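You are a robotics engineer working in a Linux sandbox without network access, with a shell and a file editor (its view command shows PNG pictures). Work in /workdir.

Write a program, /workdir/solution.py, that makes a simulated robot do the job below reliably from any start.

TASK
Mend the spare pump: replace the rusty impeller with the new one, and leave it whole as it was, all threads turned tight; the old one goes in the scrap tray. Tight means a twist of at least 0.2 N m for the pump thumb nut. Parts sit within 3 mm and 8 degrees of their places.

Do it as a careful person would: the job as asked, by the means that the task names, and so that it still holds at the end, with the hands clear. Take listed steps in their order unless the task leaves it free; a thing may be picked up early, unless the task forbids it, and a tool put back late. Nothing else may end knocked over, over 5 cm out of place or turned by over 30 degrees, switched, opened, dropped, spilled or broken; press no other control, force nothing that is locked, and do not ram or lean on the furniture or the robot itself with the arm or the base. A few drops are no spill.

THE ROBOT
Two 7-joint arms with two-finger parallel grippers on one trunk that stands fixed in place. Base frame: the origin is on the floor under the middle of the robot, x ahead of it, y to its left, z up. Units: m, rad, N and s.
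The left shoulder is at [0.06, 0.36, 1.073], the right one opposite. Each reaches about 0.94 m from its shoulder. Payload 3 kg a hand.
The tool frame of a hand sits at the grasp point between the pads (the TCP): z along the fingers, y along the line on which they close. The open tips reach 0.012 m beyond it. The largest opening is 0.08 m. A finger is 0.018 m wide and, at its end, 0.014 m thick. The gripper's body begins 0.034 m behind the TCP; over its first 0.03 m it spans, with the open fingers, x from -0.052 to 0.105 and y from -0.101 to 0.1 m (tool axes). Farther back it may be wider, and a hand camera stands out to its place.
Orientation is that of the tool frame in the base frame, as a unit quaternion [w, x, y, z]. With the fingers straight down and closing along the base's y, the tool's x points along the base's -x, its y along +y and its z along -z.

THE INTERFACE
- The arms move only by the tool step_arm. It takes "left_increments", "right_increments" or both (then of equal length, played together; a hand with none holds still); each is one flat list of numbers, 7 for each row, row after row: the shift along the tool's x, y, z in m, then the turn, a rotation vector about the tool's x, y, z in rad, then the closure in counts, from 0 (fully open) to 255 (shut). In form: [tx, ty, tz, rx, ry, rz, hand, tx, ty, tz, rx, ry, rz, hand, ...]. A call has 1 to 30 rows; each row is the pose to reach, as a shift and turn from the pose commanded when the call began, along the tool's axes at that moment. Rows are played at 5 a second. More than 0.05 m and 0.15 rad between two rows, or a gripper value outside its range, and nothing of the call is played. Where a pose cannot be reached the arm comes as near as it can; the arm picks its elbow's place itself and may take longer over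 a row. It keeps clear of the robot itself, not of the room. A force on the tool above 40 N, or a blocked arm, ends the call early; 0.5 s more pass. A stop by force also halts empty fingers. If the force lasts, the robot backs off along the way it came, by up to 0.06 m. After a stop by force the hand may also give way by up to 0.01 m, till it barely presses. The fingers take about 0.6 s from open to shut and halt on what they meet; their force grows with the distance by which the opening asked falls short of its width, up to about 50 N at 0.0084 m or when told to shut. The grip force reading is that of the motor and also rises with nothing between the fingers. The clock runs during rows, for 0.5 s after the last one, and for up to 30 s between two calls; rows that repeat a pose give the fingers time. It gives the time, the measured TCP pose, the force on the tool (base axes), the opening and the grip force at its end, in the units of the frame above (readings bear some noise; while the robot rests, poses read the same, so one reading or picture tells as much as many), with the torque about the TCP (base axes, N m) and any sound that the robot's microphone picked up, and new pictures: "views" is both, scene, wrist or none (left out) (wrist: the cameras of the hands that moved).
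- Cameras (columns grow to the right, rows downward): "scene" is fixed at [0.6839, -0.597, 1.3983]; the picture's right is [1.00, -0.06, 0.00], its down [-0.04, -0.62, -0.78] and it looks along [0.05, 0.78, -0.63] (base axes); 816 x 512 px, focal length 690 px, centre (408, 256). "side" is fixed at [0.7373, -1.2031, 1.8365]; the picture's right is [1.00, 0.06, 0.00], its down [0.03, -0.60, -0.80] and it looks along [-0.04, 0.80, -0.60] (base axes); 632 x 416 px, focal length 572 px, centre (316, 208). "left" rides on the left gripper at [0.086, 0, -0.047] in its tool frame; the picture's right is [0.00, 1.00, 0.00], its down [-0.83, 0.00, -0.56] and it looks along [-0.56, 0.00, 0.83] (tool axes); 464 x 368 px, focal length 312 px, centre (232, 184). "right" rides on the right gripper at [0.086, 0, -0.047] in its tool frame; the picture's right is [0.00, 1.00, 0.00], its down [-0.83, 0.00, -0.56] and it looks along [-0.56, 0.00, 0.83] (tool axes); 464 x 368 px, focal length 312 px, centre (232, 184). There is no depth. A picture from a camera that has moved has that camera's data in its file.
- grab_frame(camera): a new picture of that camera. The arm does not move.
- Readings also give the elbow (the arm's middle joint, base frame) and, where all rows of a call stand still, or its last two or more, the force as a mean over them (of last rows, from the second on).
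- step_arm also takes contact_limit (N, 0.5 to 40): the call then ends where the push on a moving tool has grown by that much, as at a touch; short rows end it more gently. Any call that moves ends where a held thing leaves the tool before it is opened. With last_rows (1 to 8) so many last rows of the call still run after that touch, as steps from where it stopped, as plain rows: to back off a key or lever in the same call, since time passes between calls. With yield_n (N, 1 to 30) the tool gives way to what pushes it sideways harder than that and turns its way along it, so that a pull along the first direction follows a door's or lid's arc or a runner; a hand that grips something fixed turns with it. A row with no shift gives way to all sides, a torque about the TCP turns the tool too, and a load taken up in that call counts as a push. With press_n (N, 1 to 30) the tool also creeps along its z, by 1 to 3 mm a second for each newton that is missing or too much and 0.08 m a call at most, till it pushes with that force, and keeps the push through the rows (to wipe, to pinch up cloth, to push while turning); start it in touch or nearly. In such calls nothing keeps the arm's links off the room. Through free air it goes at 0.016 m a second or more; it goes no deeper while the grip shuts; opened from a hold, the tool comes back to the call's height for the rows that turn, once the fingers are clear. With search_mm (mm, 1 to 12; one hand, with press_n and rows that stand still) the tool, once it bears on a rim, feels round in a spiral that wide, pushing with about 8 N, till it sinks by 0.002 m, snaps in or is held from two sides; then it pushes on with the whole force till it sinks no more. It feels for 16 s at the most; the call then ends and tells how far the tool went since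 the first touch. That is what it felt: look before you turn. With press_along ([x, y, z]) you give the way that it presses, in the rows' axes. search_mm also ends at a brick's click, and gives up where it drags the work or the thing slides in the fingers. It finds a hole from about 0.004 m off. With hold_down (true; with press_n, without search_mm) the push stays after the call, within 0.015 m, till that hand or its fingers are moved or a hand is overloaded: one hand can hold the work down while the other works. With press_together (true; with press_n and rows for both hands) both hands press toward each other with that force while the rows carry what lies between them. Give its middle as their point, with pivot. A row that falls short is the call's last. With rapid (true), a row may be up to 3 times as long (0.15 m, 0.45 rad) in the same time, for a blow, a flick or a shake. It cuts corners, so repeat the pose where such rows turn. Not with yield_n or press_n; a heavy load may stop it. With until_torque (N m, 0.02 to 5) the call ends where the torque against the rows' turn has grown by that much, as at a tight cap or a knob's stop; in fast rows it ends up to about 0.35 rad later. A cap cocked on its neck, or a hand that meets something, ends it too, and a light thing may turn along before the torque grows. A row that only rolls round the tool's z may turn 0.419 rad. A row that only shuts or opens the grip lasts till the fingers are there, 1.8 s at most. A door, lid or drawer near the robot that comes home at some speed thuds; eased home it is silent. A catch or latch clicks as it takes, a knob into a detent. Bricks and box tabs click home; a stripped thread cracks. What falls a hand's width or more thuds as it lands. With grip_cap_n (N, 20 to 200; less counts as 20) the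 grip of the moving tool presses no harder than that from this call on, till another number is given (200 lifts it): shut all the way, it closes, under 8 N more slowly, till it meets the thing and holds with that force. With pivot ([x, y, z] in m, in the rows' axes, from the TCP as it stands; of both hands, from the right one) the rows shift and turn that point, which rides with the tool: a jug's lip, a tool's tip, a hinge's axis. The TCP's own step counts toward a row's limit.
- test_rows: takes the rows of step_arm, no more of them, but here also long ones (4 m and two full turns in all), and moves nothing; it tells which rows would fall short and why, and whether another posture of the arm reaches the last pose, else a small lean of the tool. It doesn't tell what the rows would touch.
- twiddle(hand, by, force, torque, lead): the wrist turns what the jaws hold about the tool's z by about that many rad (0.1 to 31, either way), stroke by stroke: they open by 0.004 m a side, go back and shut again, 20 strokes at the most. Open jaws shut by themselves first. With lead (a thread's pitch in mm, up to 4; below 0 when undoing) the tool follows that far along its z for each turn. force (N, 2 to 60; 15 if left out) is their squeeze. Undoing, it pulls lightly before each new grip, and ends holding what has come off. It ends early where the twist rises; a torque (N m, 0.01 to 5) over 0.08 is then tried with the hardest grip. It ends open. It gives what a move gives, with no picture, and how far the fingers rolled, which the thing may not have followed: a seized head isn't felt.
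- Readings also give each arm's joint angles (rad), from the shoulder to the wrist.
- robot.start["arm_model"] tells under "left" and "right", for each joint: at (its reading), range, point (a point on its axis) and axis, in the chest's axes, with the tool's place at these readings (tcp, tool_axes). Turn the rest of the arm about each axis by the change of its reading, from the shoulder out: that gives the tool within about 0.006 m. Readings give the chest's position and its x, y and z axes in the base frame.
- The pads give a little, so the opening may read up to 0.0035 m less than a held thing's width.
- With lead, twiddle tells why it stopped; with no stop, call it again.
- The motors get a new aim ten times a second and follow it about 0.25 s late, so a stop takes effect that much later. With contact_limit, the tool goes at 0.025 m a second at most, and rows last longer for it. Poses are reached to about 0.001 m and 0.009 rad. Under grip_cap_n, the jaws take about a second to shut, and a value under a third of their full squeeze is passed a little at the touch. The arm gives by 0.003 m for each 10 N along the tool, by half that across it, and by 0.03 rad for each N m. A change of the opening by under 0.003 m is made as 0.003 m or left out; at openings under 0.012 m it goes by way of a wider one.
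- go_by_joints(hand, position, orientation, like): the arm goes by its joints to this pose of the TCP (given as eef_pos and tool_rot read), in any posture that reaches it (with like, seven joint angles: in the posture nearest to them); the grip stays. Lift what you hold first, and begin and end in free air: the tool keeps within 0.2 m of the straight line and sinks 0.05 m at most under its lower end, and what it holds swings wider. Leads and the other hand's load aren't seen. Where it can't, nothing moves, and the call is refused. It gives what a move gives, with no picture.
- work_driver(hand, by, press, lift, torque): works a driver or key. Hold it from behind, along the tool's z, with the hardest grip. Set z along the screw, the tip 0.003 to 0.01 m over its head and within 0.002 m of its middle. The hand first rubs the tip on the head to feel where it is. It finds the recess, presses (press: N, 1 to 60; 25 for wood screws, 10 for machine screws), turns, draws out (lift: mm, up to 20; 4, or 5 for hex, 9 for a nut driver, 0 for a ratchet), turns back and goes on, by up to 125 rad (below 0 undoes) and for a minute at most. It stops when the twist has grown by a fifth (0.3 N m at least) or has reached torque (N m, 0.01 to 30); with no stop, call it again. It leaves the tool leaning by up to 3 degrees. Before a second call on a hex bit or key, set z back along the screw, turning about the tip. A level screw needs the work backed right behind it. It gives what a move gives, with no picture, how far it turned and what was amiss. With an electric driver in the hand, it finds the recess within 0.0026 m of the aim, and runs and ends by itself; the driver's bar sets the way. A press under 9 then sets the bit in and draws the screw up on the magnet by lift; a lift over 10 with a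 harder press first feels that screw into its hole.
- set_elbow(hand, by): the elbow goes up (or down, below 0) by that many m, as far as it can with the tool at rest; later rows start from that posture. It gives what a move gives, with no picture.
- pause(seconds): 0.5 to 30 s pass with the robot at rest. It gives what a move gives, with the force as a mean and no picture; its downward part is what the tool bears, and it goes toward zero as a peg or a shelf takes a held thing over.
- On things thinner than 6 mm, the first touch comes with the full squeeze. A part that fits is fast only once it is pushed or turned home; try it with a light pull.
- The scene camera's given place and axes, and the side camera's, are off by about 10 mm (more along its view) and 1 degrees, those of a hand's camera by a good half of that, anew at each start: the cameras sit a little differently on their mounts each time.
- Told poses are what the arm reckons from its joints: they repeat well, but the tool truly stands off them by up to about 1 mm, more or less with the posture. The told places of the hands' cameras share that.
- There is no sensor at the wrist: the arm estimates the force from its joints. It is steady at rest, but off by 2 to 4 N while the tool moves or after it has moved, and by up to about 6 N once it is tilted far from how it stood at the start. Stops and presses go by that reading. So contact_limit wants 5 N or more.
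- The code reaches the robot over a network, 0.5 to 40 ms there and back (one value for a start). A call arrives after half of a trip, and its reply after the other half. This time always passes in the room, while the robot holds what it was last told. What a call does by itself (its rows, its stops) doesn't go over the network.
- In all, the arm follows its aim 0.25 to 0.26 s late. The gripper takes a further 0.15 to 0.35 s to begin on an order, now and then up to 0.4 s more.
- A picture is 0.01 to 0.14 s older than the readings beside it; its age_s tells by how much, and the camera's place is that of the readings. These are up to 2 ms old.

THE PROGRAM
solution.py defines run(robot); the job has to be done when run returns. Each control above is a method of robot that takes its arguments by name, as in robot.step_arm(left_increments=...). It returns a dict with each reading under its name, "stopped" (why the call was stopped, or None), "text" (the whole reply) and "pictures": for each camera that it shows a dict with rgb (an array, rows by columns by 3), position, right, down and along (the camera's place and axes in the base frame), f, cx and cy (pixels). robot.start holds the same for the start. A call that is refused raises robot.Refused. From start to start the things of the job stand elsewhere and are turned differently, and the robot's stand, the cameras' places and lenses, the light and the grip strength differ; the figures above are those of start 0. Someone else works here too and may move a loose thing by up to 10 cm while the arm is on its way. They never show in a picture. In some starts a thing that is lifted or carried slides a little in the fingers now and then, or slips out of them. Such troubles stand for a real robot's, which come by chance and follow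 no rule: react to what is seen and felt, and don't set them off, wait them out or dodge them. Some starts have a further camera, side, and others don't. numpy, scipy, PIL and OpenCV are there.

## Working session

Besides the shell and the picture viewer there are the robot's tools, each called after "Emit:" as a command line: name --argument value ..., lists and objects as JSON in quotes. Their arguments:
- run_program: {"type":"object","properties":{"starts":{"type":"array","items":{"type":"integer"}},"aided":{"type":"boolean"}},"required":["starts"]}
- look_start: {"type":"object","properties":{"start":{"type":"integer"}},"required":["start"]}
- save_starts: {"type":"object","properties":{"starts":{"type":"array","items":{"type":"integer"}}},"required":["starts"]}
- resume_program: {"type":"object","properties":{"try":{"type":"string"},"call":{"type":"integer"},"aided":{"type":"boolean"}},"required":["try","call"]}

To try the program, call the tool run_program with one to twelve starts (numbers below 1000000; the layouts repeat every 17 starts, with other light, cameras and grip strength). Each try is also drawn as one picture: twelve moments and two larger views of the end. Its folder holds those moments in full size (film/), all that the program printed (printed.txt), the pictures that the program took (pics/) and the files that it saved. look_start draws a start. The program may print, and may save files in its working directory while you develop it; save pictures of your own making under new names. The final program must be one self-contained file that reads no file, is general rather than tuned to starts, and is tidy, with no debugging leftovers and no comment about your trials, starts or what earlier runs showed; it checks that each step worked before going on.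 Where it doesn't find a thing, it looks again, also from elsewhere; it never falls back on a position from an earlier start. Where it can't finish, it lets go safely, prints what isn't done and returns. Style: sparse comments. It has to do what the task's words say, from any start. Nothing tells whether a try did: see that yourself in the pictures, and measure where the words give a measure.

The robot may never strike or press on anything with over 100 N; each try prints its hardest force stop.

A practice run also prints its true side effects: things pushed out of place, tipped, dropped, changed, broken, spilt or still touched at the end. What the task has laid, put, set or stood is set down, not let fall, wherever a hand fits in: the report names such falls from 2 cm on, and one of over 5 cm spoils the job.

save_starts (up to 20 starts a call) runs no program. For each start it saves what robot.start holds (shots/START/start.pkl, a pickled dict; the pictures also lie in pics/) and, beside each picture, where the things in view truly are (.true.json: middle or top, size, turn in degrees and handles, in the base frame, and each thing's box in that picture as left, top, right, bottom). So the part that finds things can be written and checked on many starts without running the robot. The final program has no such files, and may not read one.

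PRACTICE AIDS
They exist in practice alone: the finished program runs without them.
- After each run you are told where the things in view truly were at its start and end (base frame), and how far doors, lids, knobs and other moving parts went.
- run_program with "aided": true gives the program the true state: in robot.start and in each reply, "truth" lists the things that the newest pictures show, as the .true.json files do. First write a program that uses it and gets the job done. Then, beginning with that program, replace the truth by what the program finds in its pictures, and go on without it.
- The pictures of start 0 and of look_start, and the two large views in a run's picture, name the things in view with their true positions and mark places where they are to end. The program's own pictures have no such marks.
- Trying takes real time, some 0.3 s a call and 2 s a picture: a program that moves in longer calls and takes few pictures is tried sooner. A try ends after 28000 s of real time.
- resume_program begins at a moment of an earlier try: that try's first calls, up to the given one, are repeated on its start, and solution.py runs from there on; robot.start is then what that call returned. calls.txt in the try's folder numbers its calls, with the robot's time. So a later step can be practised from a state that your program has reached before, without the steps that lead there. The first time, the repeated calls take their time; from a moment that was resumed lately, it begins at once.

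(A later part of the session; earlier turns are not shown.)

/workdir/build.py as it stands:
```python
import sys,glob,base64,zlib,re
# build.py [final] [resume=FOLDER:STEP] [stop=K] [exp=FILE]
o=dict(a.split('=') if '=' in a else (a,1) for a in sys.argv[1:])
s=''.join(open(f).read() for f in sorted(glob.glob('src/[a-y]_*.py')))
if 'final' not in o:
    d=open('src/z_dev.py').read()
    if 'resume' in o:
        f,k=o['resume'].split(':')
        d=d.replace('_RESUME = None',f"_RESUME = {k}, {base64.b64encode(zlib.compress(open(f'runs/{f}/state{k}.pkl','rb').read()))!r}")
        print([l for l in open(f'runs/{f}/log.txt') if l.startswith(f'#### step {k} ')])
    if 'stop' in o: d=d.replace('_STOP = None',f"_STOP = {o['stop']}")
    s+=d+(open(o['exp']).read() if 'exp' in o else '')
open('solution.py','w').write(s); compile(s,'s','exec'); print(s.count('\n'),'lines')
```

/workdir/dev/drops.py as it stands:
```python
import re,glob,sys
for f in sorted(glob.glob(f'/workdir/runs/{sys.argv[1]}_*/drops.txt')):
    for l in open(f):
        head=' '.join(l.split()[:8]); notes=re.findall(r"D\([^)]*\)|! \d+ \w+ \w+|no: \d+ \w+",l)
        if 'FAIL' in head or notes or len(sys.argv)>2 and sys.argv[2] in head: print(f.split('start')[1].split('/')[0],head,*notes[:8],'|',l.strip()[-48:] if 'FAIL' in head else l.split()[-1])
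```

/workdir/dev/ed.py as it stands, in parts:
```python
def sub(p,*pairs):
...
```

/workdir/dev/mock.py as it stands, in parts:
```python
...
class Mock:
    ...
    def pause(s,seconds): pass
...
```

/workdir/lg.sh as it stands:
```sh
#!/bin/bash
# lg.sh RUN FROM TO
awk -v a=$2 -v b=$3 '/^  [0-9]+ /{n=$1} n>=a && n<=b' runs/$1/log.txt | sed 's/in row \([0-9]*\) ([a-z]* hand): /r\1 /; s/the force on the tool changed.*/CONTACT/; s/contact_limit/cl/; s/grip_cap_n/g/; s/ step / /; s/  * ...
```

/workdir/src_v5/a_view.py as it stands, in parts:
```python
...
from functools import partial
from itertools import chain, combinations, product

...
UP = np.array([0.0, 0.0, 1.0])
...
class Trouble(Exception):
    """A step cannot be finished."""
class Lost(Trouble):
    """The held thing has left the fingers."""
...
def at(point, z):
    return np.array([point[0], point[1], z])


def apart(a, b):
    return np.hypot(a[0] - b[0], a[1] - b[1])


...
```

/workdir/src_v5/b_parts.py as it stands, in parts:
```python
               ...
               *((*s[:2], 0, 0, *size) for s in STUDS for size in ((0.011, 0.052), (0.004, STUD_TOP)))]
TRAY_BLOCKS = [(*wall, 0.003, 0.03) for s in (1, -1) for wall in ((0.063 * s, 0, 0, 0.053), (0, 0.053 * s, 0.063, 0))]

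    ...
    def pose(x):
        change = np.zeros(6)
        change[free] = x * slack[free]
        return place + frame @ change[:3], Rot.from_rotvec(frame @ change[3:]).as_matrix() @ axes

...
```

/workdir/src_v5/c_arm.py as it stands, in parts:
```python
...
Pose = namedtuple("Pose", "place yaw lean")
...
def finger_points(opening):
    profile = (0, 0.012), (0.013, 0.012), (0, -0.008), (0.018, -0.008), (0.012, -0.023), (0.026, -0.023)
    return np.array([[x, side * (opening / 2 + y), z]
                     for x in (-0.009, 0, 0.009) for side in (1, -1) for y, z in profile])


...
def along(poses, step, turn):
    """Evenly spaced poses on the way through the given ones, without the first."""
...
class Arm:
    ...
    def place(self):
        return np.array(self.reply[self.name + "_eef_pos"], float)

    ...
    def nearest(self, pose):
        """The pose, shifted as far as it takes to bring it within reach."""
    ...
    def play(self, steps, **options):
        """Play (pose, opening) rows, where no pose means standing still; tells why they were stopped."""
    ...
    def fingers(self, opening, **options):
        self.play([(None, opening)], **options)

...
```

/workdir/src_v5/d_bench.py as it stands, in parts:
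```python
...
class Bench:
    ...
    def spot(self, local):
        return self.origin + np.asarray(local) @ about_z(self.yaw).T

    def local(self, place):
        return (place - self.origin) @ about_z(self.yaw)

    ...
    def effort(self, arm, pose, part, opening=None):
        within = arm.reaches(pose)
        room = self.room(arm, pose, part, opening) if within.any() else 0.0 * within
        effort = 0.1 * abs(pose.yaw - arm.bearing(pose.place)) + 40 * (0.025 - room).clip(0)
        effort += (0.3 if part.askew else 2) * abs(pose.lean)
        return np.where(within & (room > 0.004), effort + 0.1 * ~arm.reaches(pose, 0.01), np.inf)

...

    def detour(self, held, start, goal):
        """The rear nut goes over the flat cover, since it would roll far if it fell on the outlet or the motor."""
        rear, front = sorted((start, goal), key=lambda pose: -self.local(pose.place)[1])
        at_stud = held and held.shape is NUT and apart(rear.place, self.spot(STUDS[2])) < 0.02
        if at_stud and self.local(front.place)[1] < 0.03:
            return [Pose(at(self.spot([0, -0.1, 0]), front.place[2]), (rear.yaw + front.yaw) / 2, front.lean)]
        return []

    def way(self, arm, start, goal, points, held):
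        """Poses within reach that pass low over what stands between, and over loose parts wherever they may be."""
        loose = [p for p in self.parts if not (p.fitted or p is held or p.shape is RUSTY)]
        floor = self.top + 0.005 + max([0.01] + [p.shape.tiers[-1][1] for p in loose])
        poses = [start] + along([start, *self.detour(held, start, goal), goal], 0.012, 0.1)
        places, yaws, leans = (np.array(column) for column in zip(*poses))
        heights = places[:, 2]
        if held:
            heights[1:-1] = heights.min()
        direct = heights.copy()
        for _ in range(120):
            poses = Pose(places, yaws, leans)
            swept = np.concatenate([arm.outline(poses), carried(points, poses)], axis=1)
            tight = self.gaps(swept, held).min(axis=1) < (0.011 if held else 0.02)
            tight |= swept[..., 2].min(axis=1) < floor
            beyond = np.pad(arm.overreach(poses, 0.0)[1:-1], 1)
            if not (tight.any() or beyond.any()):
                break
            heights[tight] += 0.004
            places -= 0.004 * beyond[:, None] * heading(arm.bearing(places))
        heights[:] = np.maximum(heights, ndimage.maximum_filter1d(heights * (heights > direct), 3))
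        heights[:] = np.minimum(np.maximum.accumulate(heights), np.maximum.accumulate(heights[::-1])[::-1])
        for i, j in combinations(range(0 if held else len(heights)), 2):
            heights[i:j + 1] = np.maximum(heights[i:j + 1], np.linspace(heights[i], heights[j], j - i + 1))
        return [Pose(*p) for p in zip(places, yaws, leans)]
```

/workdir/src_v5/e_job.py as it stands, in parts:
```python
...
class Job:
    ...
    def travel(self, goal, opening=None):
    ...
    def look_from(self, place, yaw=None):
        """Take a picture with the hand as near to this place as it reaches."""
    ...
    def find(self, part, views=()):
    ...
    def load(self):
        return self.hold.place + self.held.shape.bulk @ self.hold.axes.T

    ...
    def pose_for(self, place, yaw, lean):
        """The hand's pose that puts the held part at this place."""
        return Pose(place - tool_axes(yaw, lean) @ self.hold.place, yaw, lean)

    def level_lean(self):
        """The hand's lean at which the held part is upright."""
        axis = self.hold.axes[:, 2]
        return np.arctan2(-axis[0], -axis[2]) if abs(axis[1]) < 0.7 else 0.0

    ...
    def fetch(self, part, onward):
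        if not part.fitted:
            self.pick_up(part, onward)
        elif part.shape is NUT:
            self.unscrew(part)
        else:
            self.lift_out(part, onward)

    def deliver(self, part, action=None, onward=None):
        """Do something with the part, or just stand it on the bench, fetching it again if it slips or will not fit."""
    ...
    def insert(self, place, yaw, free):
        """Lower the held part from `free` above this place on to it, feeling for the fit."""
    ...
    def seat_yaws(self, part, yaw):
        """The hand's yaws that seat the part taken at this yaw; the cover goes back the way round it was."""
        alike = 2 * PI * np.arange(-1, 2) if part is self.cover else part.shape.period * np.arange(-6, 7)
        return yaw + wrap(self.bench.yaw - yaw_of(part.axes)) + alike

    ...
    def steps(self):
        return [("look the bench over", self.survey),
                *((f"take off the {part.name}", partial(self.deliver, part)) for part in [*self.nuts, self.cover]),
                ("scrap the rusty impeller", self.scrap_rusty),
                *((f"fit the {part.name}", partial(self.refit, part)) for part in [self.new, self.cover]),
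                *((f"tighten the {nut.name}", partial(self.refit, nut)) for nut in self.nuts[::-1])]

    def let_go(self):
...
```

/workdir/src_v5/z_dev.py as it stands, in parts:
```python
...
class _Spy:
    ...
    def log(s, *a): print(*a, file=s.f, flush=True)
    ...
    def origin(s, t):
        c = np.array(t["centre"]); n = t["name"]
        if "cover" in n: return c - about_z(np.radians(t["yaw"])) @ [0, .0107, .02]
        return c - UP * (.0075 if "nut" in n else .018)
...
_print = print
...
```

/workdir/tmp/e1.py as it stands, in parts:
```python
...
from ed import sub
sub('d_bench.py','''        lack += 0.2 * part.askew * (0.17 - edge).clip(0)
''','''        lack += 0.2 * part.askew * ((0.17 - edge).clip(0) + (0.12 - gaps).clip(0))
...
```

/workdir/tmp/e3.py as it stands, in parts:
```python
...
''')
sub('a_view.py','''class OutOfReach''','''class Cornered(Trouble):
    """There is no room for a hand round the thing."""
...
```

```bash
cd /workdir; python3 dev/drops.py 034 s | awk '{print $3 $4,$5,$7,$8,$9=="FAIL"?"FAIL " $1 ":" $2:""}' | sed 's/^s//' | sort -k1,1 -k2,2n | paste - - - ; python3 dev/drops.py 034 | grep FAIL | cut -d' ' -f1,2,10- | cut -c1-200
```

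```text
150out -200,-99,16 -202,-98,19 t0 	150out -149,31,70 -107,116,18 t132 FAIL 9:272	150out -149,31,70 -78,133,36 t47 
150out -147,31,70 -99,106,19 t132 FAIL 13:801	150out -128,32,70 -82,112,20 t132 FAIL 3:776	150out -128,32,70 -95,123,18 t132 FAIL 7:171
150out -109,34,70 -31,104,18 t180 FAIL 12:209	150out -109,34,70 -52,168,18 t0 FAIL 12:571	150out -108,33,70 -161,102,17 t0 
150out -108,34,70 -151,101,20 t132 FAIL 3:350	150out -108,34,70 -72,127,17 t180 	150out -107,34,67 -106,91,20 t132 FAIL 10:373
150out -90,35,70 -84,82,19 t137 	150out -89,36,70 -69,96,18 t132 FAIL 9:717	150out -69,37,70 -56,95,19 t132 FAIL 15:300
150out -52,30,68 -16,9,70 t0 	150out -52,30,70 -2,-7,62 t21 	150out -51,29,70 -22,11,70 t0 
150out -34,20,68 -23,13,70 t0 	150out -34,20,68 0,0,50 t0 	150out -34,20,70 -19,10,69 t0 
150out -34,20,70 -22,11,70 t0 	150out -34,20,70 -24,15,70 t0 	150out -17,10,70 -16,9,70 t0 
150out -17,10,70 -19,12,70 t0 	150out -17,10,70 -24,12,70 t0 	150out -17,10,70 -5,1,64 t17 
270in -261,-129,16 -259,-129,19 t0 	270in -59,-107,48 -98,-126,17 t0 	270in -43,-98,48 -79,-119,17 t0 
270in -43,-98,48 -92,-129,17 t0 	270in -2,-73,64 -35,-97,24 t13 	270in 0,-10,68 -2,-32,70 t0 
270in 0,-17,64 -1,-77,47 t49 	270in 0,-20,70 3,-90,27 t118 	270in 0,-36,64 -11,-85,27 t7 
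270in 0,-36,64 -14,-83,26 t6 	270in 0,-38,70 4,-92,24 t124 FAIL 10:269	270in 0,0,70 -2,-24,70 t0 
270in 0,0,70 -2,-30,70 t0 	270in 0,0,70 -2,-36,71 t0 	270in 0,0,70 -3,-23,71 t0 
270in 0,0,70 0,-2,67 t4 	270in 0,0,70 5,-1,60 t17 	270in 3,-72,64 28,-75,28 t5 
270in 3,-72,64 32,-77,28 t5 	270in 3,-76,64 38,-84,26 t5 	270in 5,-63,86 6,-33,71 t0 
270in 68,-94,48 112,-106,18 t0 	270in 74,-53,92 103,-40,26 t17 	270in 88,-76,59 110,-97,17 t0 
270in 106,-43,79 105,-26,25 t14 	270in 106,-43,79 110,-32,26 t16 	270in 122,-39,48 163,-20,26 t15 
270in 160,-120,48 192,-131,18 t0 	30in 0,0,70 15,9,72 t44 	30in 0,0,70 17,14,70 t0 
30in 0,0,70 24,16,70 t0 	30in 16,9,68 46,35,69 t7 	30in 16,9,68 50,28,70 t0 
30in 33,19,68 68,121,19 t169 	30in 42,10,92 122,-24,17 t180 	30in 68,34,68 91,-59,18 t132 
30in 68,35,68 150,-59,18 t132 	30in 73,21,74 156,-41,20 t132 	30in 73,32,68 175,-68,18 t132 
30in 78,11,88 114,-16,19 t0 	30in 82,19,68 110,-10,18 t0 	30in 88,-65,81 93,-82,21 t5 
30in 120,21,68 147,13,18 t0 	30in 167,-70,48 196,-101,18 t0 	Nonein -70,-86,70 -83,-100,17 t0 
Nonein -64,-78,89 -72,-98,17 t0 	Nonein -33,-41,92 -71,-138,18 t132 	Nonein 0,0,70 -1,-1,50 t0 
Nonein 0,0,70 -19,26,64 t97 	Nonein 0,0,70 21,3,70 t0 	Nonein 0,0,84 -11,-13,72 t44 
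Nonein 11,-11,92 73,-92,18 t132 	Nonein 16,-11,92 202,-101,27 t17 	Nonein 24,4,92 49,10,70 t5 
Nonein 26,5,92 49,10,70 t1 	Nonein 50,-51,92 81,-150,22 t10 	Nonein 63,-64,92 85,-115,17 t0 
Nonein 96,-97,48 102,-105,17 t0 	Nonein 97,-4,80 122,-9,25 t14 	Nonein 115,-29,64 141,-37,17 t0 
Nonein 178,-8,48 193,-8,18 t0 	Nonein 320,-80,47 319,-79,18 t0 	Noneout -145,12,70 -139,-100,18 t132 
Noneout -126,10,70 -221,-92,19 t132 	Noneout -126,10,70 260,-831,-722 t0 FAIL 15:476	Noneout -125,10,70 -128,-30,41 t40 
Noneout -115,2,68 -184,-406,-718 t120 FAIL 5:241	Noneout -115,2,68 -274,-499,-677 t0 FAIL 5:561	Noneout -107,9,70 -101,-154,18 t0 
Noneout -106,9,70 -189,-109,19 t132 	Noneout -106,9,70 -52,115,18 t132 FAIL 7:426	Noneout -90,7,78 -104,81,22 t7 
Noneout -78,6,90 -33,93,18 t0 	Noneout -58,5,94 33,-4,62 t95 	Noneout -57,4,91 31,11,62 t96 FAIL 16:206
Noneout -57,5,94 -21,3,71 t0 	Noneout -38,3,90 -19,1,70 t0 	Noneout -38,3,90 32,-9,64 t96 
Noneout -38,3,94 -26,2,70 t0 	Noneout -35,1,92 -29,15,70 t0 	Noneout -19,1,110 1,-3,81 t82 FAIL 16:230
Noneout -18,1,90 -18,2,71 t0 	Noneout -18,1,92 5,5,64 t18 	Noneout 112,-102,46 125,-109,18 t0 
10 269 ! 326 pick_up Cornered | mpeller' 326 no hand can get at the new impeller
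10 373 ! 381 pick_up Cornered | mpelle 381 no hand can get at the rusty impeller
12 209 ! 260 put_aside Lost ! 365 find Trouble | s not found') 365 the new impeller was not found
12 571 ! 693 find Trouble | not found') 693 the rusty impeller was not found
13 801 ! 809 pick_up Cornered | mpeller' 809 no hand can get at the new impeller
15 300 ! 316 pick_up Lost ! 324 pick_up Cornered | mpeller' 324 no hand can get at the new impeller
15 476 | ut -126,10,70 -> 260,-831,-722 t0 FAIL 476 floor
16 206 ! 214 pick_up Cornered | mpeller' 214 no hand can get at the new impeller
16 230 ! 608 find Trouble | not found') 608 the rusty impeller was not found
3 350 ! 358 pick_up Cornered | mpeller' 358 no hand can get at the new impeller
3 776 ! 784 pick_up Cornered | mpelle 784 no hand can get at the rusty impeller
5 241 |  -115,2,68 -> -184,-406,-718 t120 FAIL 241 floor
5 561 | ut -115,2,68 -> -274,-499,-677 t0 FAIL 561 floor
7 171 ! 187 pick_up Cornered | mpeller' 187 no hand can get at the new impeller
7 426 ! 442 pick_up Cornered | mpelle 442 no hand can get at the rusty impeller
9 272 ! 280 pick_up Cornered | mpeller' 280 no hand can get at the new impeller
9 717 ! 725 pick_up Cornered | mpelle 725 no hand can get at the rusty impeller
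```

```bash
cd /workdir && cat > tmp/e2.py <<'EOF'
import sys; sys.path.insert(0,'dev')
from ed import sub
sub('d_bench.py',('    def detour(','    def way('),'''    def detour(self, part, start, goal):
        """The corners of a way round the motor and the outlet, off which the part would roll far if it fell."""
        def by(corners):
            turns = np.linspace(start[1:], goal[1:], len(corners) + 2)[1:-1]
            return [start, *(Pose(at(self.spot(c), start.place[2]), *turn) for c, turn in zip(corners, turns)), goal]

        def risk(poses):
            places = self.local(np.array([pose.place for pose in along(poses, 0.01, np.inf)]))
            over = apart(places.T[..., None], ROUND_BACKS.T).min(axis=1) < part.shape.tiers[0][0] + 0.02
            return len(places) + 6 * over.sum()

        return min((by(corners) for count in range(3) for corners in permutations(PUMP_FRONT, count)), key=risk)

''','''along([start, *self.detour(held, start, goal), goal], 0.012, 0.1)''','''along(self.detour(held, start, goal) if held else [start, goal], 0.012, 0.1)''')
sub('a_view.py','combinations, product','combinations, permutations, product')
sub('b_parts.py','''TRAY_BLOCKS = ''','''ROUND_BACKS = np.vstack([np.linspace([-0.15, 0.01], [-0.06, 0.01], 9), np.linspace([0.05, 0.03], [0.11, 0.03], 7)])
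PUMP_FRONT = [(0, -0.09, 0), (-0.17, -0.08, 0)]
TRAY_BLOCKS = ''')
EOF
python3 tmp/e2.py; grep -h -B3 "above 40\|40 N" runs/034_start{3,10}/log.txt | cut -c1-230; (python3 dev/mock.py 0 > tmp/m0.txt & python3 dev/mock.py 1 > tmp/m1.txt; wait); sort -n tmp/m0.txt tmp/m1.txt | grep -c .; grep -h "UNREACH\|FAIL" tmp/m[01].txt
```

```text
= grip True [(0.42, [-0.0, -0.1, 0.2])]
  434 t749.9 r step n4 [ 0.7592 -0.3996  0.7872] e [0.1 0.2 0.2] y0 l0.00 F [1.0, -0.2, -1.8] w 0.018  T[ -0.2  -0.4 -32.2] y-79.0 t0  
  435 t752.5 r step n10 [ 0.726  -0.2851  0.8201] e [-0.   0.3 -0.3] y0 l0.01 F [1.0, -1.0, -1.5] w 0.018  T[  0.    0.1 -32.1] y-79.0 t0  
  436 t755.7 r step n13 [ 0.6967 -0.1368  0.8486] e [0.2 1.1 6.1] y15 l0.01 F [-0.2, -1.3, 1.7] w 0.0261  T[  4.3  30.8 -63.6] y7.0 t97  in row 13 (right hand): the force on the tool passed its limit at 40 N (the readings are from
--
  36 t46.3 r step n6 [ 0.662  -0.1021  0.9191] e [-0.1  0.4 -0.2] y172 l0.00 F [-1.0, 2.3, -1.6] w 0.0799    
  37 pic right
  38 t49.4 r step n12 [ 0.6624 -0.1028  0.8634] e [ 0.3 -0.2  0.1] y23 l0.00 F [-0.6, 0.7, -0.9] w 0.0203    
  39 t51.5 r step n14 contact_limit=6 [ 0.6625 -0.1026  0.8448] e [ 0.4  0.  21.5] y23 l0.00 F [-0.6, -0.2, -1.2] w 0.0203    in row 8 (right hand): the force on the tool passed its limit at 40 N (the readings are from after the s
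19
```

```bash
cd /workdir && ./lg.sh 034_start10 38 44 260; grep -n "^ *39\b" runs/034_start10/calls.txt | cut -c1-600; grep -l "limit at 40" runs/0*/log.txt | tr '\n' ' '; grep -h "limit at [0-9][0-9]" runs/0{21,27,33}*/log.txt | cut -c1-210 | head
```

```text
 38 t49.4 r n12 [0.6624 -0.1028 0.8634] e [0.3 -0.2 0.1] y23 l0.00 F [-0.6, 0.7, -0.9] w 0.0203 
 39 t51.5 r n14 cl=6 [0.6625 -0.1026 0.8448] e [0.4 0. 21.5] y23 l0.00 F [-0.6, -0.2, -1.2] w 0.0203 r8 the force on the tool passed its limit at 40 N (the readings are from after the stop)
 40 t52.4 r n2 [0.6626 -0.1027 0.8742] e [0.1 -0.1 -0.6] y23 l0.00 F [0.0, 0.5, -1.7] w 0.0203 
= pump right (array([0.6621, -0.1026, 0.7408]), np.float64(-0.7849471465613417)) mount [-0.001883, -0.000288, 0.009406, 0.004576, 0.002644, -0.000644] cast [0.015 -0.075]
 41 t55.1 r n10 [0.6838 -0.2942 1.1006] e [0.4 -0.7 -0.2] y45 l0.00 F [0.1, 1.5, -2.6] w 0.0797 
 42 pic right
 43 t57.7 r n10 [0.4703 -0.081 1.1001] e [-0.9 0.5 -0.7] y45 l0.00 F [1.0, 0.3, -1.3] w 0.0797 
 44 pic right
> find_tray 
> find new impeller
= see new impeller True [0.7529 -0.2224 0.7407] y-10.1 t0 T[-0.9 0.4 -0.7] y109.0 t0 [(0.68, [-0.1, -0.3, -0.0])]
39:39 51.5 s step_arm
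runs/025_start13/log.txt runs/029_start2/log.txt runs/029_start5/log.txt runs/029_start9/log.txt runs/034_start10/log.txt runs/034_start3/log.txt 
```

```bash
cd /workdir && cat > exp/routes3.py <<'EOF'

_N = []
def _mm(job, p): return ",".join(str(round(1000 * v)) for v in job.bench.local(np.array(p)))
def _EXPERIMENT(job, k):
    if k != 5: return
    spy, bench = job.robot, job.bench
    rng = np.random.default_rng(int(bench.origin[0] * 1e7) + k)
    spots = {job.new: job.new.place, job.rusty: job.new.place, job.cover: job.cover.place}; out = open("drops.txt", "w"); count = 0
    job.deliver(job.rusty)
    for part, until in ((job.new, 1050), (job.rusty, 1050), (job.cover, 1500)):
        key = part.name.split()[0]; spot = spots[part]
        while spy.last["time_s"] < until:
            back = rng.random() < (0.5 if key == "cover" else 0.35); del _N[:]
            try:
                job.fetch(part, partial(job.seat_effort, part)); arm = job.arm
                lean = job.level_lean()
                yaws = job.seat_yaws(part, arm.pose.yaw)
                yaw = yaws[bench.effort(arm, Pose(bench.spot(part.home) + 0.033 * UP, yaws, lean), part).argmin()]
                a = job.pose_for(bench.spot([0, 0, 0.091 if key == "cover" else 0.066 if back else 0.084]), yaw, lean)
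                b = job.pose_for(spot + (0.02 if back else 0.045) * UP if back or key == "cover" else bench.tray[0] + 0.054 * UP, arm.pose.yaw if back else yaw, lean)
                if back: a, b = b, a
                pts = np.vstack([finger_points(arm.width), job.load()])
                a, b = (bench.way(arm, q, q, pts, part)[-1] for q in (arm.nearest(a), arm.nearest(b)))
                job.travel(a)
                def early(steps, **o):
                    del arm.play
                    j = rng.integers(len(steps)); i = max(0, j - 1)
                    arm.play(steps[:i] + [(p, job.hold.width + 0.008) for p, _ in steps[i:j + 2]])
                    part.place = steps[j][0].place + arm.axes @ job.hold.place; job.held = None
                    arm.fingers(job.hold.width + 0.012); spy.pause(seconds=1.0)
                    raise Lost("dropped")
                arm.play = early
                job.travel(b)
            except Lost: pass
            except Misfit:
                job.deliver(part); continue
            P = part.place; job.look_from(at(part.place, bench.top + 0.3))
            t = next((t for t in spy.truth if key in t["name"] and "centre" in t), None); t0 = spy.last["time_s"]
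            text = f"{spy.n} s{key[0] == 'c' and 'C' or 'I'} {'in' if back else 'out'} {_mm(job, P)} -> " + (f'{_mm(job, t["centre"])} t{t["tilt"]}' if t else "? ?"); spy.log("#### drop"); count += 1
            try:
                if t and t["centre"][2] < 0.7: part.place = None; raise Trouble("floor")
                job.find(part); job.deliver(part); _print(text, "ok", *_N, round(spy.last["time_s"] - t0), file=out, flush=True)
            except Trouble as e:
                _print(text, "FAIL", *_N, spy.n, e, file=out, flush=True)
                if job.held: raise
                break
    _print(count, "drops")
    job.let_go()
    raise SystemExit
def print(*a, **k):
    if "file" in k: return _print(*a, **k)
    if a and a[0] == "!" and "stood in the open" in a[-1]: return _N.append("R")
    if a[0].startswith("Stopped"): _print(*a)
    _N.append(" ".join(map(str, a))[:60])
EOF
python3 build.py exp=exp/routes3.py
```

```text
1744 lines
```

Emit:
run_program --starts '[0,3,5,6,9,10,11,12,15,16]' --aided true

```text
start 0: the program ran to its end; ended at 1363 s after 854 calls; force stops 0; side effects: none; picture: runs/035_start0/film.png
truly, at the start (base frame, m): new impeller middle [0.777, -0.11, 0.758], turned -174.0 degrees; clear pump cover middle [0.74, 0.047, 0.812], turned -45.0 degrees; pump thumb nut middle [0.773, 0.08, 0.809], turned -45.0 degrees; pump thumb nut middle [0.676, 0.054, 0.809], turned -45.0 degrees; pump thumb nut middle [0.747, -0.017, 0.809], turned -45.0 degrees; rusty impeller middle [0.732, 0.039, 0.791], turned -45.0 degrees; scrap top [0.566, 0.24, 0.744], turned -45.0 degrees; scrap tray middle [0.566, 0.24, 0.755], turned -45.0 degrees
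truly, at the end (base frame, m): 
15 drops

start 3: the program ran to its end; ended at 1112 s after 645 calls; force stops 0; side effects: sp cover on the floor; picture: runs/035_start3/film.png
truly, at the start (base frame, m): new impeller middle [0.726, -0.285, 0.758], turned 115.0 degrees; clear pump cover middle [0.704, -0.13, 0.812], turned -45.0 degrees; pump thumb nut middle [0.738, -0.097, 0.809], turned -45.0 degrees; pump thumb nut middle [0.64, -0.123, 0.809], turned -45.0 degrees; pump thumb nut middle [0.712, -0.194, 0.809], turned -45.0 degrees; rusty impeller middle [0.697, -0.138, 0.791], turned -45.0 degrees; scrap top [0.53, 0.064, 0.744], turned -45.0 degrees; scrap tray middle [0.53, 0.064, 0.755], turned -45.0 degrees; leaflet middle [0.881, -0.027, 0.873], turned -48.0 degrees
truly, at the end (base frame, m): new impeller middle [0.364, 0.011, 0.758], turned -142.0 degrees; clear pump cover middle [0.244, -1.66, 0.02], turned 26.0 degrees; pump thumb nut middle [0.789, -0.343, 0.748], turned -39.0 degrees; pump thumb nut middle [0.507, -0.144, 0.748], turned 137.0 degrees; pump thumb nut middle [0.825, -0.266, 0.748], turned 96.0 degrees; rusty impeller middle [0.452, -0.018, 0.758], turned -54.0 degrees; scrap top [0.53, 0.064, 0.744], turned -45.0 degrees
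14 drops

start 5: the program ran to its end; ended at 1286 s after 810 calls; force stops 0; side effects: none; picture: runs/035_start5/film.png
truly, at the start (base frame, m): new impeller middle [0.674, -0.25, 0.758], turned 63.0 degrees; clear pump cover middle [0.656, -0.09, 0.812], turned -90.0 degrees; pump thumb nut middle [0.703, -0.09, 0.809], turned -90.0 degrees; pump thumb nut middle [0.616, -0.04, 0.809], turned -90.0 degrees; pump thumb nut middle [0.616, -0.14, 0.809], turned -90.0 degrees; rusty impeller middle [0.645, -0.09, 0.791], turned -90.0 degrees; scrap top [0.67, 0.17, 0.744], turned -90.0 degrees; scrap tray middle [0.67, 0.17, 0.755], turned -90.0 degrees; leaflet middle [0.846, -0.018, 0.873], turned -88.0 degrees; steel top platen middle [0.56, -0.56, 0.77], turned -90.0 degrees; blue end cap middle [0.69, -0.545, 0.752], turned -90.0 degrees; clear pressure barrel middle [0.7, -0.65, 0.806], turned -90.0 degrees
truly, at the end (base frame, m): new impeller middle [0.615, -0.4, 0.758], turned 115.0 degrees; clear pump cover middle [0.454, -0.065, 0.76], turned -105.0 degrees; pump thumb nut middle [0.574, -0.21, 0.748], turned -22.0 degrees; pump thumb nut middle [0.505, 0.04, 0.748], turned 85.0 degrees; pump thumb nut middle [0.595, -0.28, 0.748], turned 84.0 degrees; rusty impeller middle [0.505, -0.209, 0.758], turned -90.0 degrees; scrap top [0.67, 0.17, 0.744], turned -90.0 degrees; steel top platen middle [0.56, -0.56, 0.77], turned -90.0 degrees; orange core sleeve middle [0.55, -0.66, 0.792], turned -90.0 degrees
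13 drops

start 6: the program ran to its end; ended at 1526 s after 921 calls; force stops 0; side effects: none; picture: runs/035_start6/film.png
truly, at the start (base frame, m): new impeller middle [0.49, -0.065, 0.758], turned -80.0 degrees; clear pump cover middle [0.669, -0.024, 0.812], turned -45.0 degrees; pump thumb nut middle [0.702, 0.009, 0.809], turned -45.0 degrees; pump thumb nut middle [0.605, -0.017, 0.809], turned -45.0 degrees; pump thumb nut middle [0.676, -0.088, 0.809], turned -45.0 degrees; rusty impeller middle [0.661, -0.032, 0.791], turned -45.0 degrees; scrap top [0.495, 0.17, 0.744], turned -45.0 degrees; scrap tray middle [0.495, 0.17, 0.755], turned -45.0 degrees; leaflet middle [0.802, 0.12, 0.873], turned -47.0 degrees
truly, at the end (base frame, m): new impeller middle [0.591, -0.104, 0.759], turned -135.0 degrees; clear pump cover middle [0.624, -0.207, 0.76], turned 120.0 degrees; pump thumb nut middle [0.74, -0.153, 0.748], turned 39.0 degrees; pump thumb nut middle [0.429, 0.004, 0.748], turned 101.0 degrees; pump thumb nut middle [0.733, -0.216, 0.748], turned 124.0 degrees; rusty impeller middle [0.435, 0.068, 0.758], turned -105.0 degrees; scrap top [0.498, 0.175, 0.744], turned -43.0 degrees
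21 drops

start 9: the program ran to its end; ended at 1616 s after 1039 calls; force stops 0; side effects: none; picture: runs/035_start9/film.png
truly, at the start (base frame, m): new impeller middle [0.767, -0.24, 0.758], turned -114.0 degrees; clear pump cover middle [0.775, -0.06, 0.812], turned -45.0 degrees; pump thumb nut middle [0.808, -0.026, 0.809], turned -45.0 degrees; pump thumb nut middle [0.711, -0.052, 0.809], turned -45.0 degrees; pump thumb nut middle [0.782, -0.123, 0.809], turned -45.0 degrees; rusty impeller middle [0.767, -0.067, 0.791], turned -45.0 degrees; scrap top [0.601, 0.134, 0.744], turned -45.0 degrees; scrap tray middle [0.601, 0.134, 0.755], turned -45.0 degrees; leaflet middle [0.879, 0.143, 0.873], turned -35.0 degrees
truly, at the end (base frame, m): new impeller middle [0.512, 0.059, 0.758], turned 127.0 degrees; clear pump cover middle [0.611, -0.147, 0.76], turned 174.0 degrees; pump thumb nut middle [0.83, -0.188, 0.748], turned -27.0 degrees; pump thumb nut middle [0.573, -0.078, 0.748], turned 137.0 degrees; pump thumb nut middle [0.834, -0.303, 0.748], turned 124.0 degrees; rusty impeller middle [0.527, -0.025, 0.758], turned -45.0 degrees; scrap top [0.603, 0.15, 0.744], turned -38.0 degrees
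15 drops

start 10: the program ran to its end; ended at 1036 s after 612 calls; force stops 0; side effects: sp worn on the floor; sp worn was dropped, not set down; picture: runs/035_start10/film.png
truly, at the start (base frame, m): new impeller middle [0.752, -0.222, 0.758], turned 109.0 degrees; clear pump cover middle [0.669, -0.095, 0.812], turned -45.0 degrees; pump thumb nut middle [0.702, -0.062, 0.809], turned -45.0 degrees; pump thumb nut middle [0.605, -0.088, 0.809], turned -45.0 degrees; pump thumb nut middle [0.676, -0.159, 0.809], turned -45.0 degrees; rusty impeller middle [0.661, -0.103, 0.791], turned -45.0 degrees; scrap top [0.495, 0.099, 0.744], turned -45.0 degrees; leaflet middle [0.753, 0.09, 0.873], turned -46.0 degrees; scrap tray middle [0.495, 0.099, 0.755], turned -45.0 degrees
truly, at the end (base frame, m): new impeller middle [0.635, -0.195, 0.761], turned 133.0 degrees; clear pump cover middle [0.584, -0.168, 0.785], turned -49.0 degrees; pump thumb nut middle [0.674, -0.245, 0.748], turned -19.0 degrees; pump thumb nut middle [0.471, -0.108, 0.748], turned 137.0 degrees; pump thumb nut middle [0.66, -0.28, 0.748], turned 126.0 degrees; rusty impeller middle [1.043, -0.205, 0.018], turned 42.0 degrees; scrap top [0.503, 0.112, 0.744], turned -38.0 degrees
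13 drops

start 11: the program ran to its end; ended at 1539 s after 966 calls; force stops 0; side effects: none; picture: runs/035_start11/film.png
truly, at the start (base frame, m): new impeller middle [0.754, -0.126, 0.758], turned -125.0 degrees; clear pump cover middle [0.634, 0.011, 0.812], turned -45.0 degrees; pump thumb nut middle [0.667, 0.044, 0.809], turned -45.0 degrees; pump thumb nut middle [0.57, 0.018, 0.809], turned -45.0 degrees; pump thumb nut middle [0.641, -0.053, 0.809], turned -45.0 degrees; rusty impeller middle [0.626, 0.003, 0.791], turned -45.0 degrees; scrap top [0.46, 0.205, 0.744], turned -45.0 degrees; scrap tray middle [0.46, 0.205, 0.755], turned -45.0 degrees
truly, at the end (base frame, m): new impeller middle [0.385, 0.116, 0.758], turned 135.0 degrees; clear pump cover middle [0.535, -0.088, 0.76], turned -45.0 degrees; pump thumb nut middle [0.378, 0.053, 0.748], turned 8.0 degrees; pump thumb nut middle [0.435, 0.011, 0.748], turned 131.0 degrees; pump thumb nut middle [0.64, -0.137, 0.748], turned 123.0 degrees; rusty impeller middle [0.605, -0.188, 0.758], turned -45.0 degrees; scrap top [0.46, 0.205, 0.744], turned -45.0 degrees
17 drops

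start 12: the program ran to its end; ended at 1532 s after 938 calls; force stops 0; side effects: sp impeller on the floor; picture: runs/035_start12/film.png
truly, at the start (base frame, m): new impeller middle [0.635, -0.277, 0.758], turned -123.0 degrees; clear pump cover middle [0.669, -0.095, 0.812], turned -45.0 degrees; pump thumb nut middle [0.702, -0.062, 0.809], turned -45.0 degrees; pump thumb nut middle [0.605, -0.088, 0.809], turned -45.0 degrees; pump thumb nut middle [0.676, -0.159, 0.809], turned -45.0 degrees; rusty impeller middle [0.661, -0.103, 0.791], turned -45.0 degrees; scrap top [0.495, 0.099, 0.744], turned -45.0 degrees; leaflet middle [0.847, 0.045, 0.873], turned -40.0 degrees; scrap tray middle [0.495, 0.099, 0.755], turned -45.0 degrees
truly, at the end (base frame, m): new impeller middle [-1.112, -1.068, 0.019], turned -126.0 degrees; clear pump cover middle [0.563, -0.187, 0.76], turned -45.0 degrees; pump thumb nut middle [0.797, -0.238, 0.748], turned 87.0 degrees; pump thumb nut middle [0.463, -0.103, 0.748], turned 140.0 degrees; pump thumb nut middle [0.733, -0.287, 0.748], turned 122.0 degrees; rusty impeller middle [0.802, -0.302, 0.758], turned -48.0 degrees; scrap top [0.498, 0.103, 0.744], turned -43.0 degrees
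22 drops

start 15: the program ran to its end; ended at 242 s after 122 calls; force stops 1, the hardest at 40 N; side effects: none; picture: runs/035_start15/film.png
truly, at the start (base frame, m): new impeller middle [0.763, -0.331, 0.758], turned 110.0 degrees; clear pump cover middle [0.704, -0.059, 0.812], turned -45.0 degrees; pump thumb nut middle [0.738, -0.026, 0.809], turned -45.0 degrees; pump thumb nut middle [0.64, -0.052, 0.809], turned -45.0 degrees; pump thumb nut middle [0.712, -0.123, 0.809], turned -45.0 degrees; rusty impeller middle [0.697, -0.067, 0.791], turned -45.0 degrees; scrap top [0.53, 0.134, 0.744], turned -45.0 degrees; scrap tray middle [0.53, 0.134, 0.755], turned -45.0 degrees
truly, at the end (base frame, m): new impeller middle [0.763, -0.331, 0.758], turned 110.0 degrees; clear pump cover middle [0.704, -0.059, 0.812], turned -45.0 degrees; pump thumb nut middle [0.738, -0.026, 0.809], turned -45.0 degrees; pump thumb nut middle [0.64, -0.052, 0.817], turned 98.0 degrees; pump thumb nut middle [0.76, -0.201, 0.748], turned 37.0 degrees; rusty impeller middle [0.697, -0.067, 0.791], turned -45.0 degrees; scrap top [0.53, 0.134, 0.744], turned -45.0 degrees
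Stopped: the right arm did not get through. Not done: 2; 3; 4; 5; 6; 7; 8; 9; 10

start 16: the program ran to its end; ended at 1410 s after 895 calls; force stops 0; side effects: none; picture: runs/035_start16/film.png
truly, at the start (base frame, m): new impeller middle [0.813, -0.293, 0.758], turned -20.0 degrees; clear pump cover middle [0.704, -0.06, 0.812], turned -45.0 degrees; pump thumb nut middle [0.738, -0.026, 0.809], turned -45.0 degrees; pump thumb nut middle [0.64, -0.052, 0.809], turned -45.0 degrees; pump thumb nut middle [0.711, -0.123, 0.809], turned -45.0 degrees; rusty impeller middle [0.696, -0.067, 0.791], turned -45.0 degrees; scrap top [0.53, 0.134, 0.744], turned -45.0 degrees; scrap tray middle [0.53, 0.134, 0.755], turned -45.0 degrees
truly, at the end (base frame, m): 
16 drops
```

```bash
cd /workdir; ./lg.sh 035_start15 84 122 210 | grep -v " pic "
```

```text
 84 t165.1 r n15 g=200 [0.6405 -0.052 0.8203] e [0.1 0.5 0.5] y-75 l0.00 F [0.1, -0.3, 0.2] w 0.0255 
 85 t168.2 r n13 [0.6406 -0.0524 0.8213] e [0.2 0.1 0.5] y218 l0.00 F [4.1, 0.1, -1.2] w 0.0255 
 86 t172.5 r n15 g=200 [0.6406 -0.0527 0.8209] e [0.2 -0.2 0.1] y-75 l0.00 F [0.5, -2.0, -0.4] w 0.0258 
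 87 t175.6 r n13 [0.6402 -0.0526 0.8216] e [-0.2 -0.1 -0.3] y218 l0.00 F [-0.1, 0.0, -1.4] w 0.0258 
 88 t179.9 r n15 g=200 [0.6407 -0.0524 0.8223] e [0.3 0.1 0.4] y-75 l0.00 F [2.3, 0.1, 0.5] w 0.0262 
 89 t183.0 r n13 [0.6406 -0.0522 0.8234] e [0.2 0.3 0.5] y218 l0.00 F [-0.2, -1.2, 0.7] w 0.0262 
 90 t187.8 r n15 g=200 [0.6406 -0.052 0.823] e [0.2 0.5 0.1] y-75 l0.00 F [0.9, 0.2, -1.0] w 0.0258 
 91 t190.9 r n13 [0.6405 -0.0521 0.8239] e [0.1 0.4 0.] y218 l0.00 F [2.5, 1.5, -2.8] w 0.0258 
 92 t195.0 r n15 g=200 [0.6405 -0.0524 0.8241] e [0.1 0.1 0.2] y-75 l0.00 F [0.7, -3.2, -0.4] w 0.0255 
 93 t198.1 r n13 [0.6403 -0.0525 0.8252] e [-0.1 0. 0.3] y218 l0.00 F [-0.9, -1.8, 0.2] w 0.0255 
 94 t199.2 r n3 [0.6403 -0.0525 0.8253] e [-0.1 0. -3.6] y218 l0.00 F [0.3, -1.0, -9.7] w 0.0255 
 95 t199.9 r n1 [0.6403 -0.0525 0.8252] e [-0.1 0. 0.3] y218 l0.00 F [-2.0, -2.9, -1.0] w 0.0255 
 96 t204.2 r n15 g=200 [0.6407 -0.053 0.8249] e [0.3 -0.5 -0.] y-75 l0.00 F [-0.2, -2.4, 0.8] w 0.0258 
 97 t207.5 r n13 [0.6404 -0.0528 0.8258] e [0. -0.3 -0.1] y218 l0.00 F [-1.3, -2.1, -0.4] w 0.0258 
 98 t208.6 r n3 [0.6401 -0.0527 0.8296] e [-0.3 -0.2 -0.3] y218 l0.00 F [-0.9, -1.9, -2.7] w 0.0258 
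 99 t209.7 r n5 [0.64 -0.0525 0.8415] e [-0.4 0. -2.4] y218 l0.00 F [0.7, -0.6, -0.7] w 0.0 T[0. 0.5 -32.] y107.0 t0 r5 the held thing left the tool
 100 t211.2 r n5 [0.6401 -0.0525 0.8415] e [0.1 0. 0.] y217 l0.00 F [0.9, -0.2, -0.7] w 0.0 T[-0.1 0.5 -32.] y107.0 t0 
 101 t212.6 r n1 [0.6401 -0.0525 0.8415] e [0.1 0. 0.] y217 l0.00 F [0.7, -0.1, -0.8] w 0.038 
! unscrew Lost('the second thumb nut slipped from the fingers')
> find second thumb nut
 102 t214.1 r n5 [0.6746 -0.0478 0.8679] e [-0. -0.4 0.1] y188 l0.00 F [0.1, -1.1, -0.9] w 0.0798 
 104 t215.9 r n6 [0.6511 -0.0859 0.8683] e [0.2 -0.1 0.5] y108 l0.00 F [0.1, -0.7, 0.4] w 0.0798 
 106 t217.7 r n6 [0.6093 -0.0686 0.8679] e [0.2 0.3 0.1] y28 l0.00 F [-0.2, -3.0, -0.5] w 0.0798 
 108 t219.4 r n6 [0.6184 -0.0242 0.8674] e [-0.2 0.6 -0.4] y-52 l0.00 F [0.2, -2.0, -1.9] w 0.0798 
= circle 0.73 [0.6409 -0.0525 0.8095] t2 T[-0.7 0.4 -0.] y107.0 t0
> pick_up second thumb nut
 110 t225.3 r n6 [0.6414 -0.0529 0.8752] e [0.5 -0.4 0.2] y22 l0.00 F [0.3, 0.5, -0.9] w 0.038 cpu4.1 
= is_there True [(0.83, [-0.2, 0.2, 0.1])]
 112 t226.2 r n2 [0.6407 -0.0521 0.8596] e [-0.2 0.4 -0.4] y22 l0.00 F [0.5, -3.5, 1.2] w 0.038 
 113 t229.1 r n12 cl=6 [0.6412 -0.0524 0.8251] e [0.3 0.1 0.1] y22 l0.00 F [-0.1, -1.9, 1.2] w 0.038 
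 114 t230.2 r n1 g=200 [0.6411 -0.0521 0.8251] e [0.2 0.4 0.1] y22 l0.00 F [-0.3, -1.2, 0.9] w 0.0258 
= grip True [(0.83, [-0.2, 0.2, 0.1])]
 115 t231.6 r n4 [0.6402 -0.0526 0.8275] e [-0.7 -0.1 -12.5] y22 l0.00 F [6.5, 5.1, -25.0] w 0.0258 T[-0.2 0.6 -18.] y104.0 t0 
> put_aside second thumb nut
 116 t232.8 r n13 [0.6387 -0.0531 0.8324] e [126.1 14.9 31.5] y22 l0.00 F [4.2, 1.0, -4.7] w 0.0251 T[1.3 1.1 -22.9] y97.0 t0 r3 the force on the tool passed its limit at 40 N (the readings are from after the s
! put_aside Trouble('the right arm did not get through')
> put_aside second thumb nut
 117 t234.0 r n11 [0.6198 -0.0541 0.8485] e [100.1 6.8 47.6] y22 l0.00 F [2.2, 0.6, -0.9] w 0.0 T[20.2 2.1 -39.] y98.0 t0 r4 the held thing left the tool
 118 t235.5 r n5 [0.6198 -0.054 0.8486] e [0. 0.1 0.1] y22 l-0.01 F [1.4, 0.5, -1.3] w 0.0 T[20.2 2. -39.1] y98.0 t0 
 119 t236.7 r n1 [0.6198 -0.054 0.8486] e [0. 0.1 0.1] y22 l-0.01 F [1.5, 0.6, -1.2] w 0.038 
! put_aside Lost('the second thumb nut slipped from the fingers')
 120 t237.6 r n2 [0.6201 -0.0546 0.8781] e [0.3 -0.5 -0.4] y22 l-0.01 F [0.9, -1.8, -0.4] w 0.038 
 121 t238.9 r n4 [0.62 -0.054 1.0032] e [0.2 0. 0.1] y22 l0.00 F [-0.2, 0.4, -0.7] w 0.038 
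 122 t241.8 r n12 [0.389 -0.4803 1.1227] e [-0.9 -0.3 -0.4] y0 l0.00 F [1.3, 0.1, -1.2] w 0.038 
```

```bash
cd /workdir && python3 dev/drops.py 035 s | awk '{n[$3 $4]++; if($9=="FAIL")f[$3 $4]++} END{for(k in n)print k,f[k]+0,n[k]}'; python3 dev/drops.py 035 | grep FAIL | cut -c1-230
```

```text
sIout 2 70
sCin 5 22
sIin 2 36
sCout 1 18
0 694 sC in 0,-38,92 -> -1,-156,20 t180 FAIL no: 704 is_there ! 851 pick_up Trouble | picked up') 851 the cover could not be picked up
10 231 sI out 0,-48,66 -> 7,-91,24 t111 FAIL ! 239 pick_up Cornered | mpeller' 239 no hand can get at the new impeller
10 544 sI in 51,-66,92 -> 341,198,-723 t0 FAIL | I in 51,-66,92 -> 341,198,-723 t0 FAIL 544 floor
10 593 sC in 0,-18,92 -> -9,-101,44 t29 FAIL ! 609 pick_up Cornered |  at the cover') 609 no hand can get at the cover
12 584 sI in 16,-21,92 -> -572,-1935,-720 t132 FAIL | 16,-21,92 -> -572,-1935,-720 t132 FAIL 584 floor
16 729 sC in 0,-19,92 -> -1,-158,19 t180 FAIL no: 852 is_there ! 892 pick_up Trouble | picked up') 892 the cover could not be picked up
3 644 sC out 0,-57,93 -> 757,-1396,-719 t0 FAIL | out 0,-57,93 -> 757,-1396,-719 t0 FAIL 644 floor
5 645 sC in 0,-57,92 -> -26,-195,19 t180 FAIL ! 807 pick_up Trouble | picked up') 807 the cover could not be picked up
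6 528 sI out -2,-87,66 -> -4,-102,25 t111 FAIL ! 536 pick_up Cornered | mpeller' 536 no hand can get at the new impeller
9 812 sC in 0,-19,92 -> -57,-171,19 t180 FAIL ! 1036 pick_up Trouble | icked up') 1036 the cover could not be picked up
```

```bash
cd /workdir && python3 dev/drops.py 035 sC | grep " sC " | awk '{print $4,$5,$7,$8,$9=="FAIL"?"FAIL " $1 ":" $2:""}' | sort -t, -k2,2n | sort -s -k1,1 | paste - - -; ./lg.sh 035_start16 722 728 170; grep -h -B4 "Lost('the cover" runs/027_*/log.txt | cut -c1-200
```

```text
in -10,-132,60 -8,-114,24 t3 	in 0,-115,64 -1,-125,19 t0 	in 0,-113,64 3,-111,23 t3 
in 0,-76,92 -2,-100,46 t29 	in -5,-75,91 -6,-90,49 t32 	in 9,-59,92 5,-72,74 t3 
in 0,-57,92 -26,-195,19 t180 FAIL 5:645	in 0,-57,92 -3,-86,50 t35 	in -4,-56,91 -2,-85,51 t35 
in 8,-54,92 15,-80,74 t2 	in 0,-38,92 -1,-156,20 t180 FAIL 0:694	in 0,-38,92 1,-102,45 t29 
in 5,-37,92 2,-79,74 t3 	in 0,-19,92 -1,-158,19 t180 FAIL 16:729	in 0,-19,92 -57,-171,19 t180 FAIL 9:812
in 0,-18,92 -9,-101,44 t29 FAIL 10:593	in 3,-17,92 13,-12,72 t0 	in 0,0,91 -1,10,72 t0 
in 0,0,91 -1,11,72 t0 	in 0,0,91 18,-39,89 t32 	in 0,0,92 0,11,72 t0 
in 0,0,92 1,6,99 t0 	out -10,-141,44 -10,-128,21 t0 	out -10,-141,44 -8,-126,21 t0 
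out 0,-140,45 -11,-149,19 t0 	out 21,-140,77 41,-161,20 t0 	out 0,-139,45 0,-107,23 t3 
out -8,-132,61 -7,-114,24 t3 	out 0,-104,77 -4,-96,46 t31 	out 0,-104,77 -6,-109,38 t31 
out 0,-103,77 -9,-113,37 t29 	out 0,-57,93 757,-1396,-719 t0 FAIL 3:644	out 8,-55,93 -6,-57,73 t2 
out 0,-38,92 0,-6,73 t0 	out 0,-19,93 0,11,72 t0 	out 0,0,92 2,12,73 t0 
out 0,0,92 2,12,73 t0 	out 0,0,93 -1,11,71 t0 	out 0,0,93 -9,-7,72 t0 
out 0,0,93 0,12,72 t0 		
 722 t1179.0 r n1 g=200 [0.5911 -0.1584 0.771] e [0. 0.1 -0.1] y45 l0.00 F [-0.1, -1.0, 0.6] w 0.0357 
= grip True [(0.55, [0.1, 0.0, 0.1])]
 723 t1180.3 r n4 [0.5908 -0.1582 0.7863] e [-0.3 0.3 0.2] y45 l0.00 F [0.1, -0.2, -1.7] w 0.0357 T[-0.2 -0.5 -31.3] y-44.0 t0 
 724 t1181.9 r n5 [0.5983 -0.1664 0.8155] e [0.3 -0. 0.5] y45 l0.00 F [-0.2, -0.7, -0.4] w 0.0357 T[-0.7 -0.3 -30.5] y-44.0 t0 
 725 t1184.3 r n9 [0.6965 -0.0662 0.8632] e [-1. 0.8 0.2] y44 l0.00 F [0.1, -1.2, 0.3] w 0.0438 T[-118.2 -120.1 -117.2] y-39.0 t176 
 726 t1185.5 r n1 [0.6975 -0.0662 0.863] e [-0. 0.8 -0.] y44 l0.00 F [0.0, 0.2, 0.2] w 0.0478 
 727 t1187.0 r paus n1 seconds=1.0 [0.6975 -0.0662 0.8631] e [-0. 0.8 0.1] y44 l0.00 F [0.0, 0.3, 0.1] w 0.0478 
 728 t1189.2 r n8 [0.6832 -0.0806 1.0416] e [-0.7 0. 0.2] y24 l0.00 F [-0.6, -1.1, -1.5] w 0.0798 
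> insert cover
  190 t377.6 r step n13 [ 0.659  -0.0324  0.8516] e [-72.9 -73.2 -10. ] y45 l0.00 F [-1.9, 0.0, 0.7] w 0.0  T[  -8.6  -16.2 -108.6] y-45.0 t3  in row 7 (right hand): the held thing left the tool
  191 t379.1 r step n5 [ 0.6589 -0.0325  0.8515] e [-0.1 -0.1 -0.1] y45 l0.01 F [-1.9, 0.0, 1.5] w 0.0  T[  -8.5  -16.1 -108.5] y-45.0 t3  
  192 t380.4 r step n1 [ 0.6589 -0.0325  0.8515] e [-0.1 -0.1 -0.1] y45 l0.01 F [-1.9, 0.0, 1.6] w 0.0477    
! insert Lost('the cover slipped from the fingers')
```

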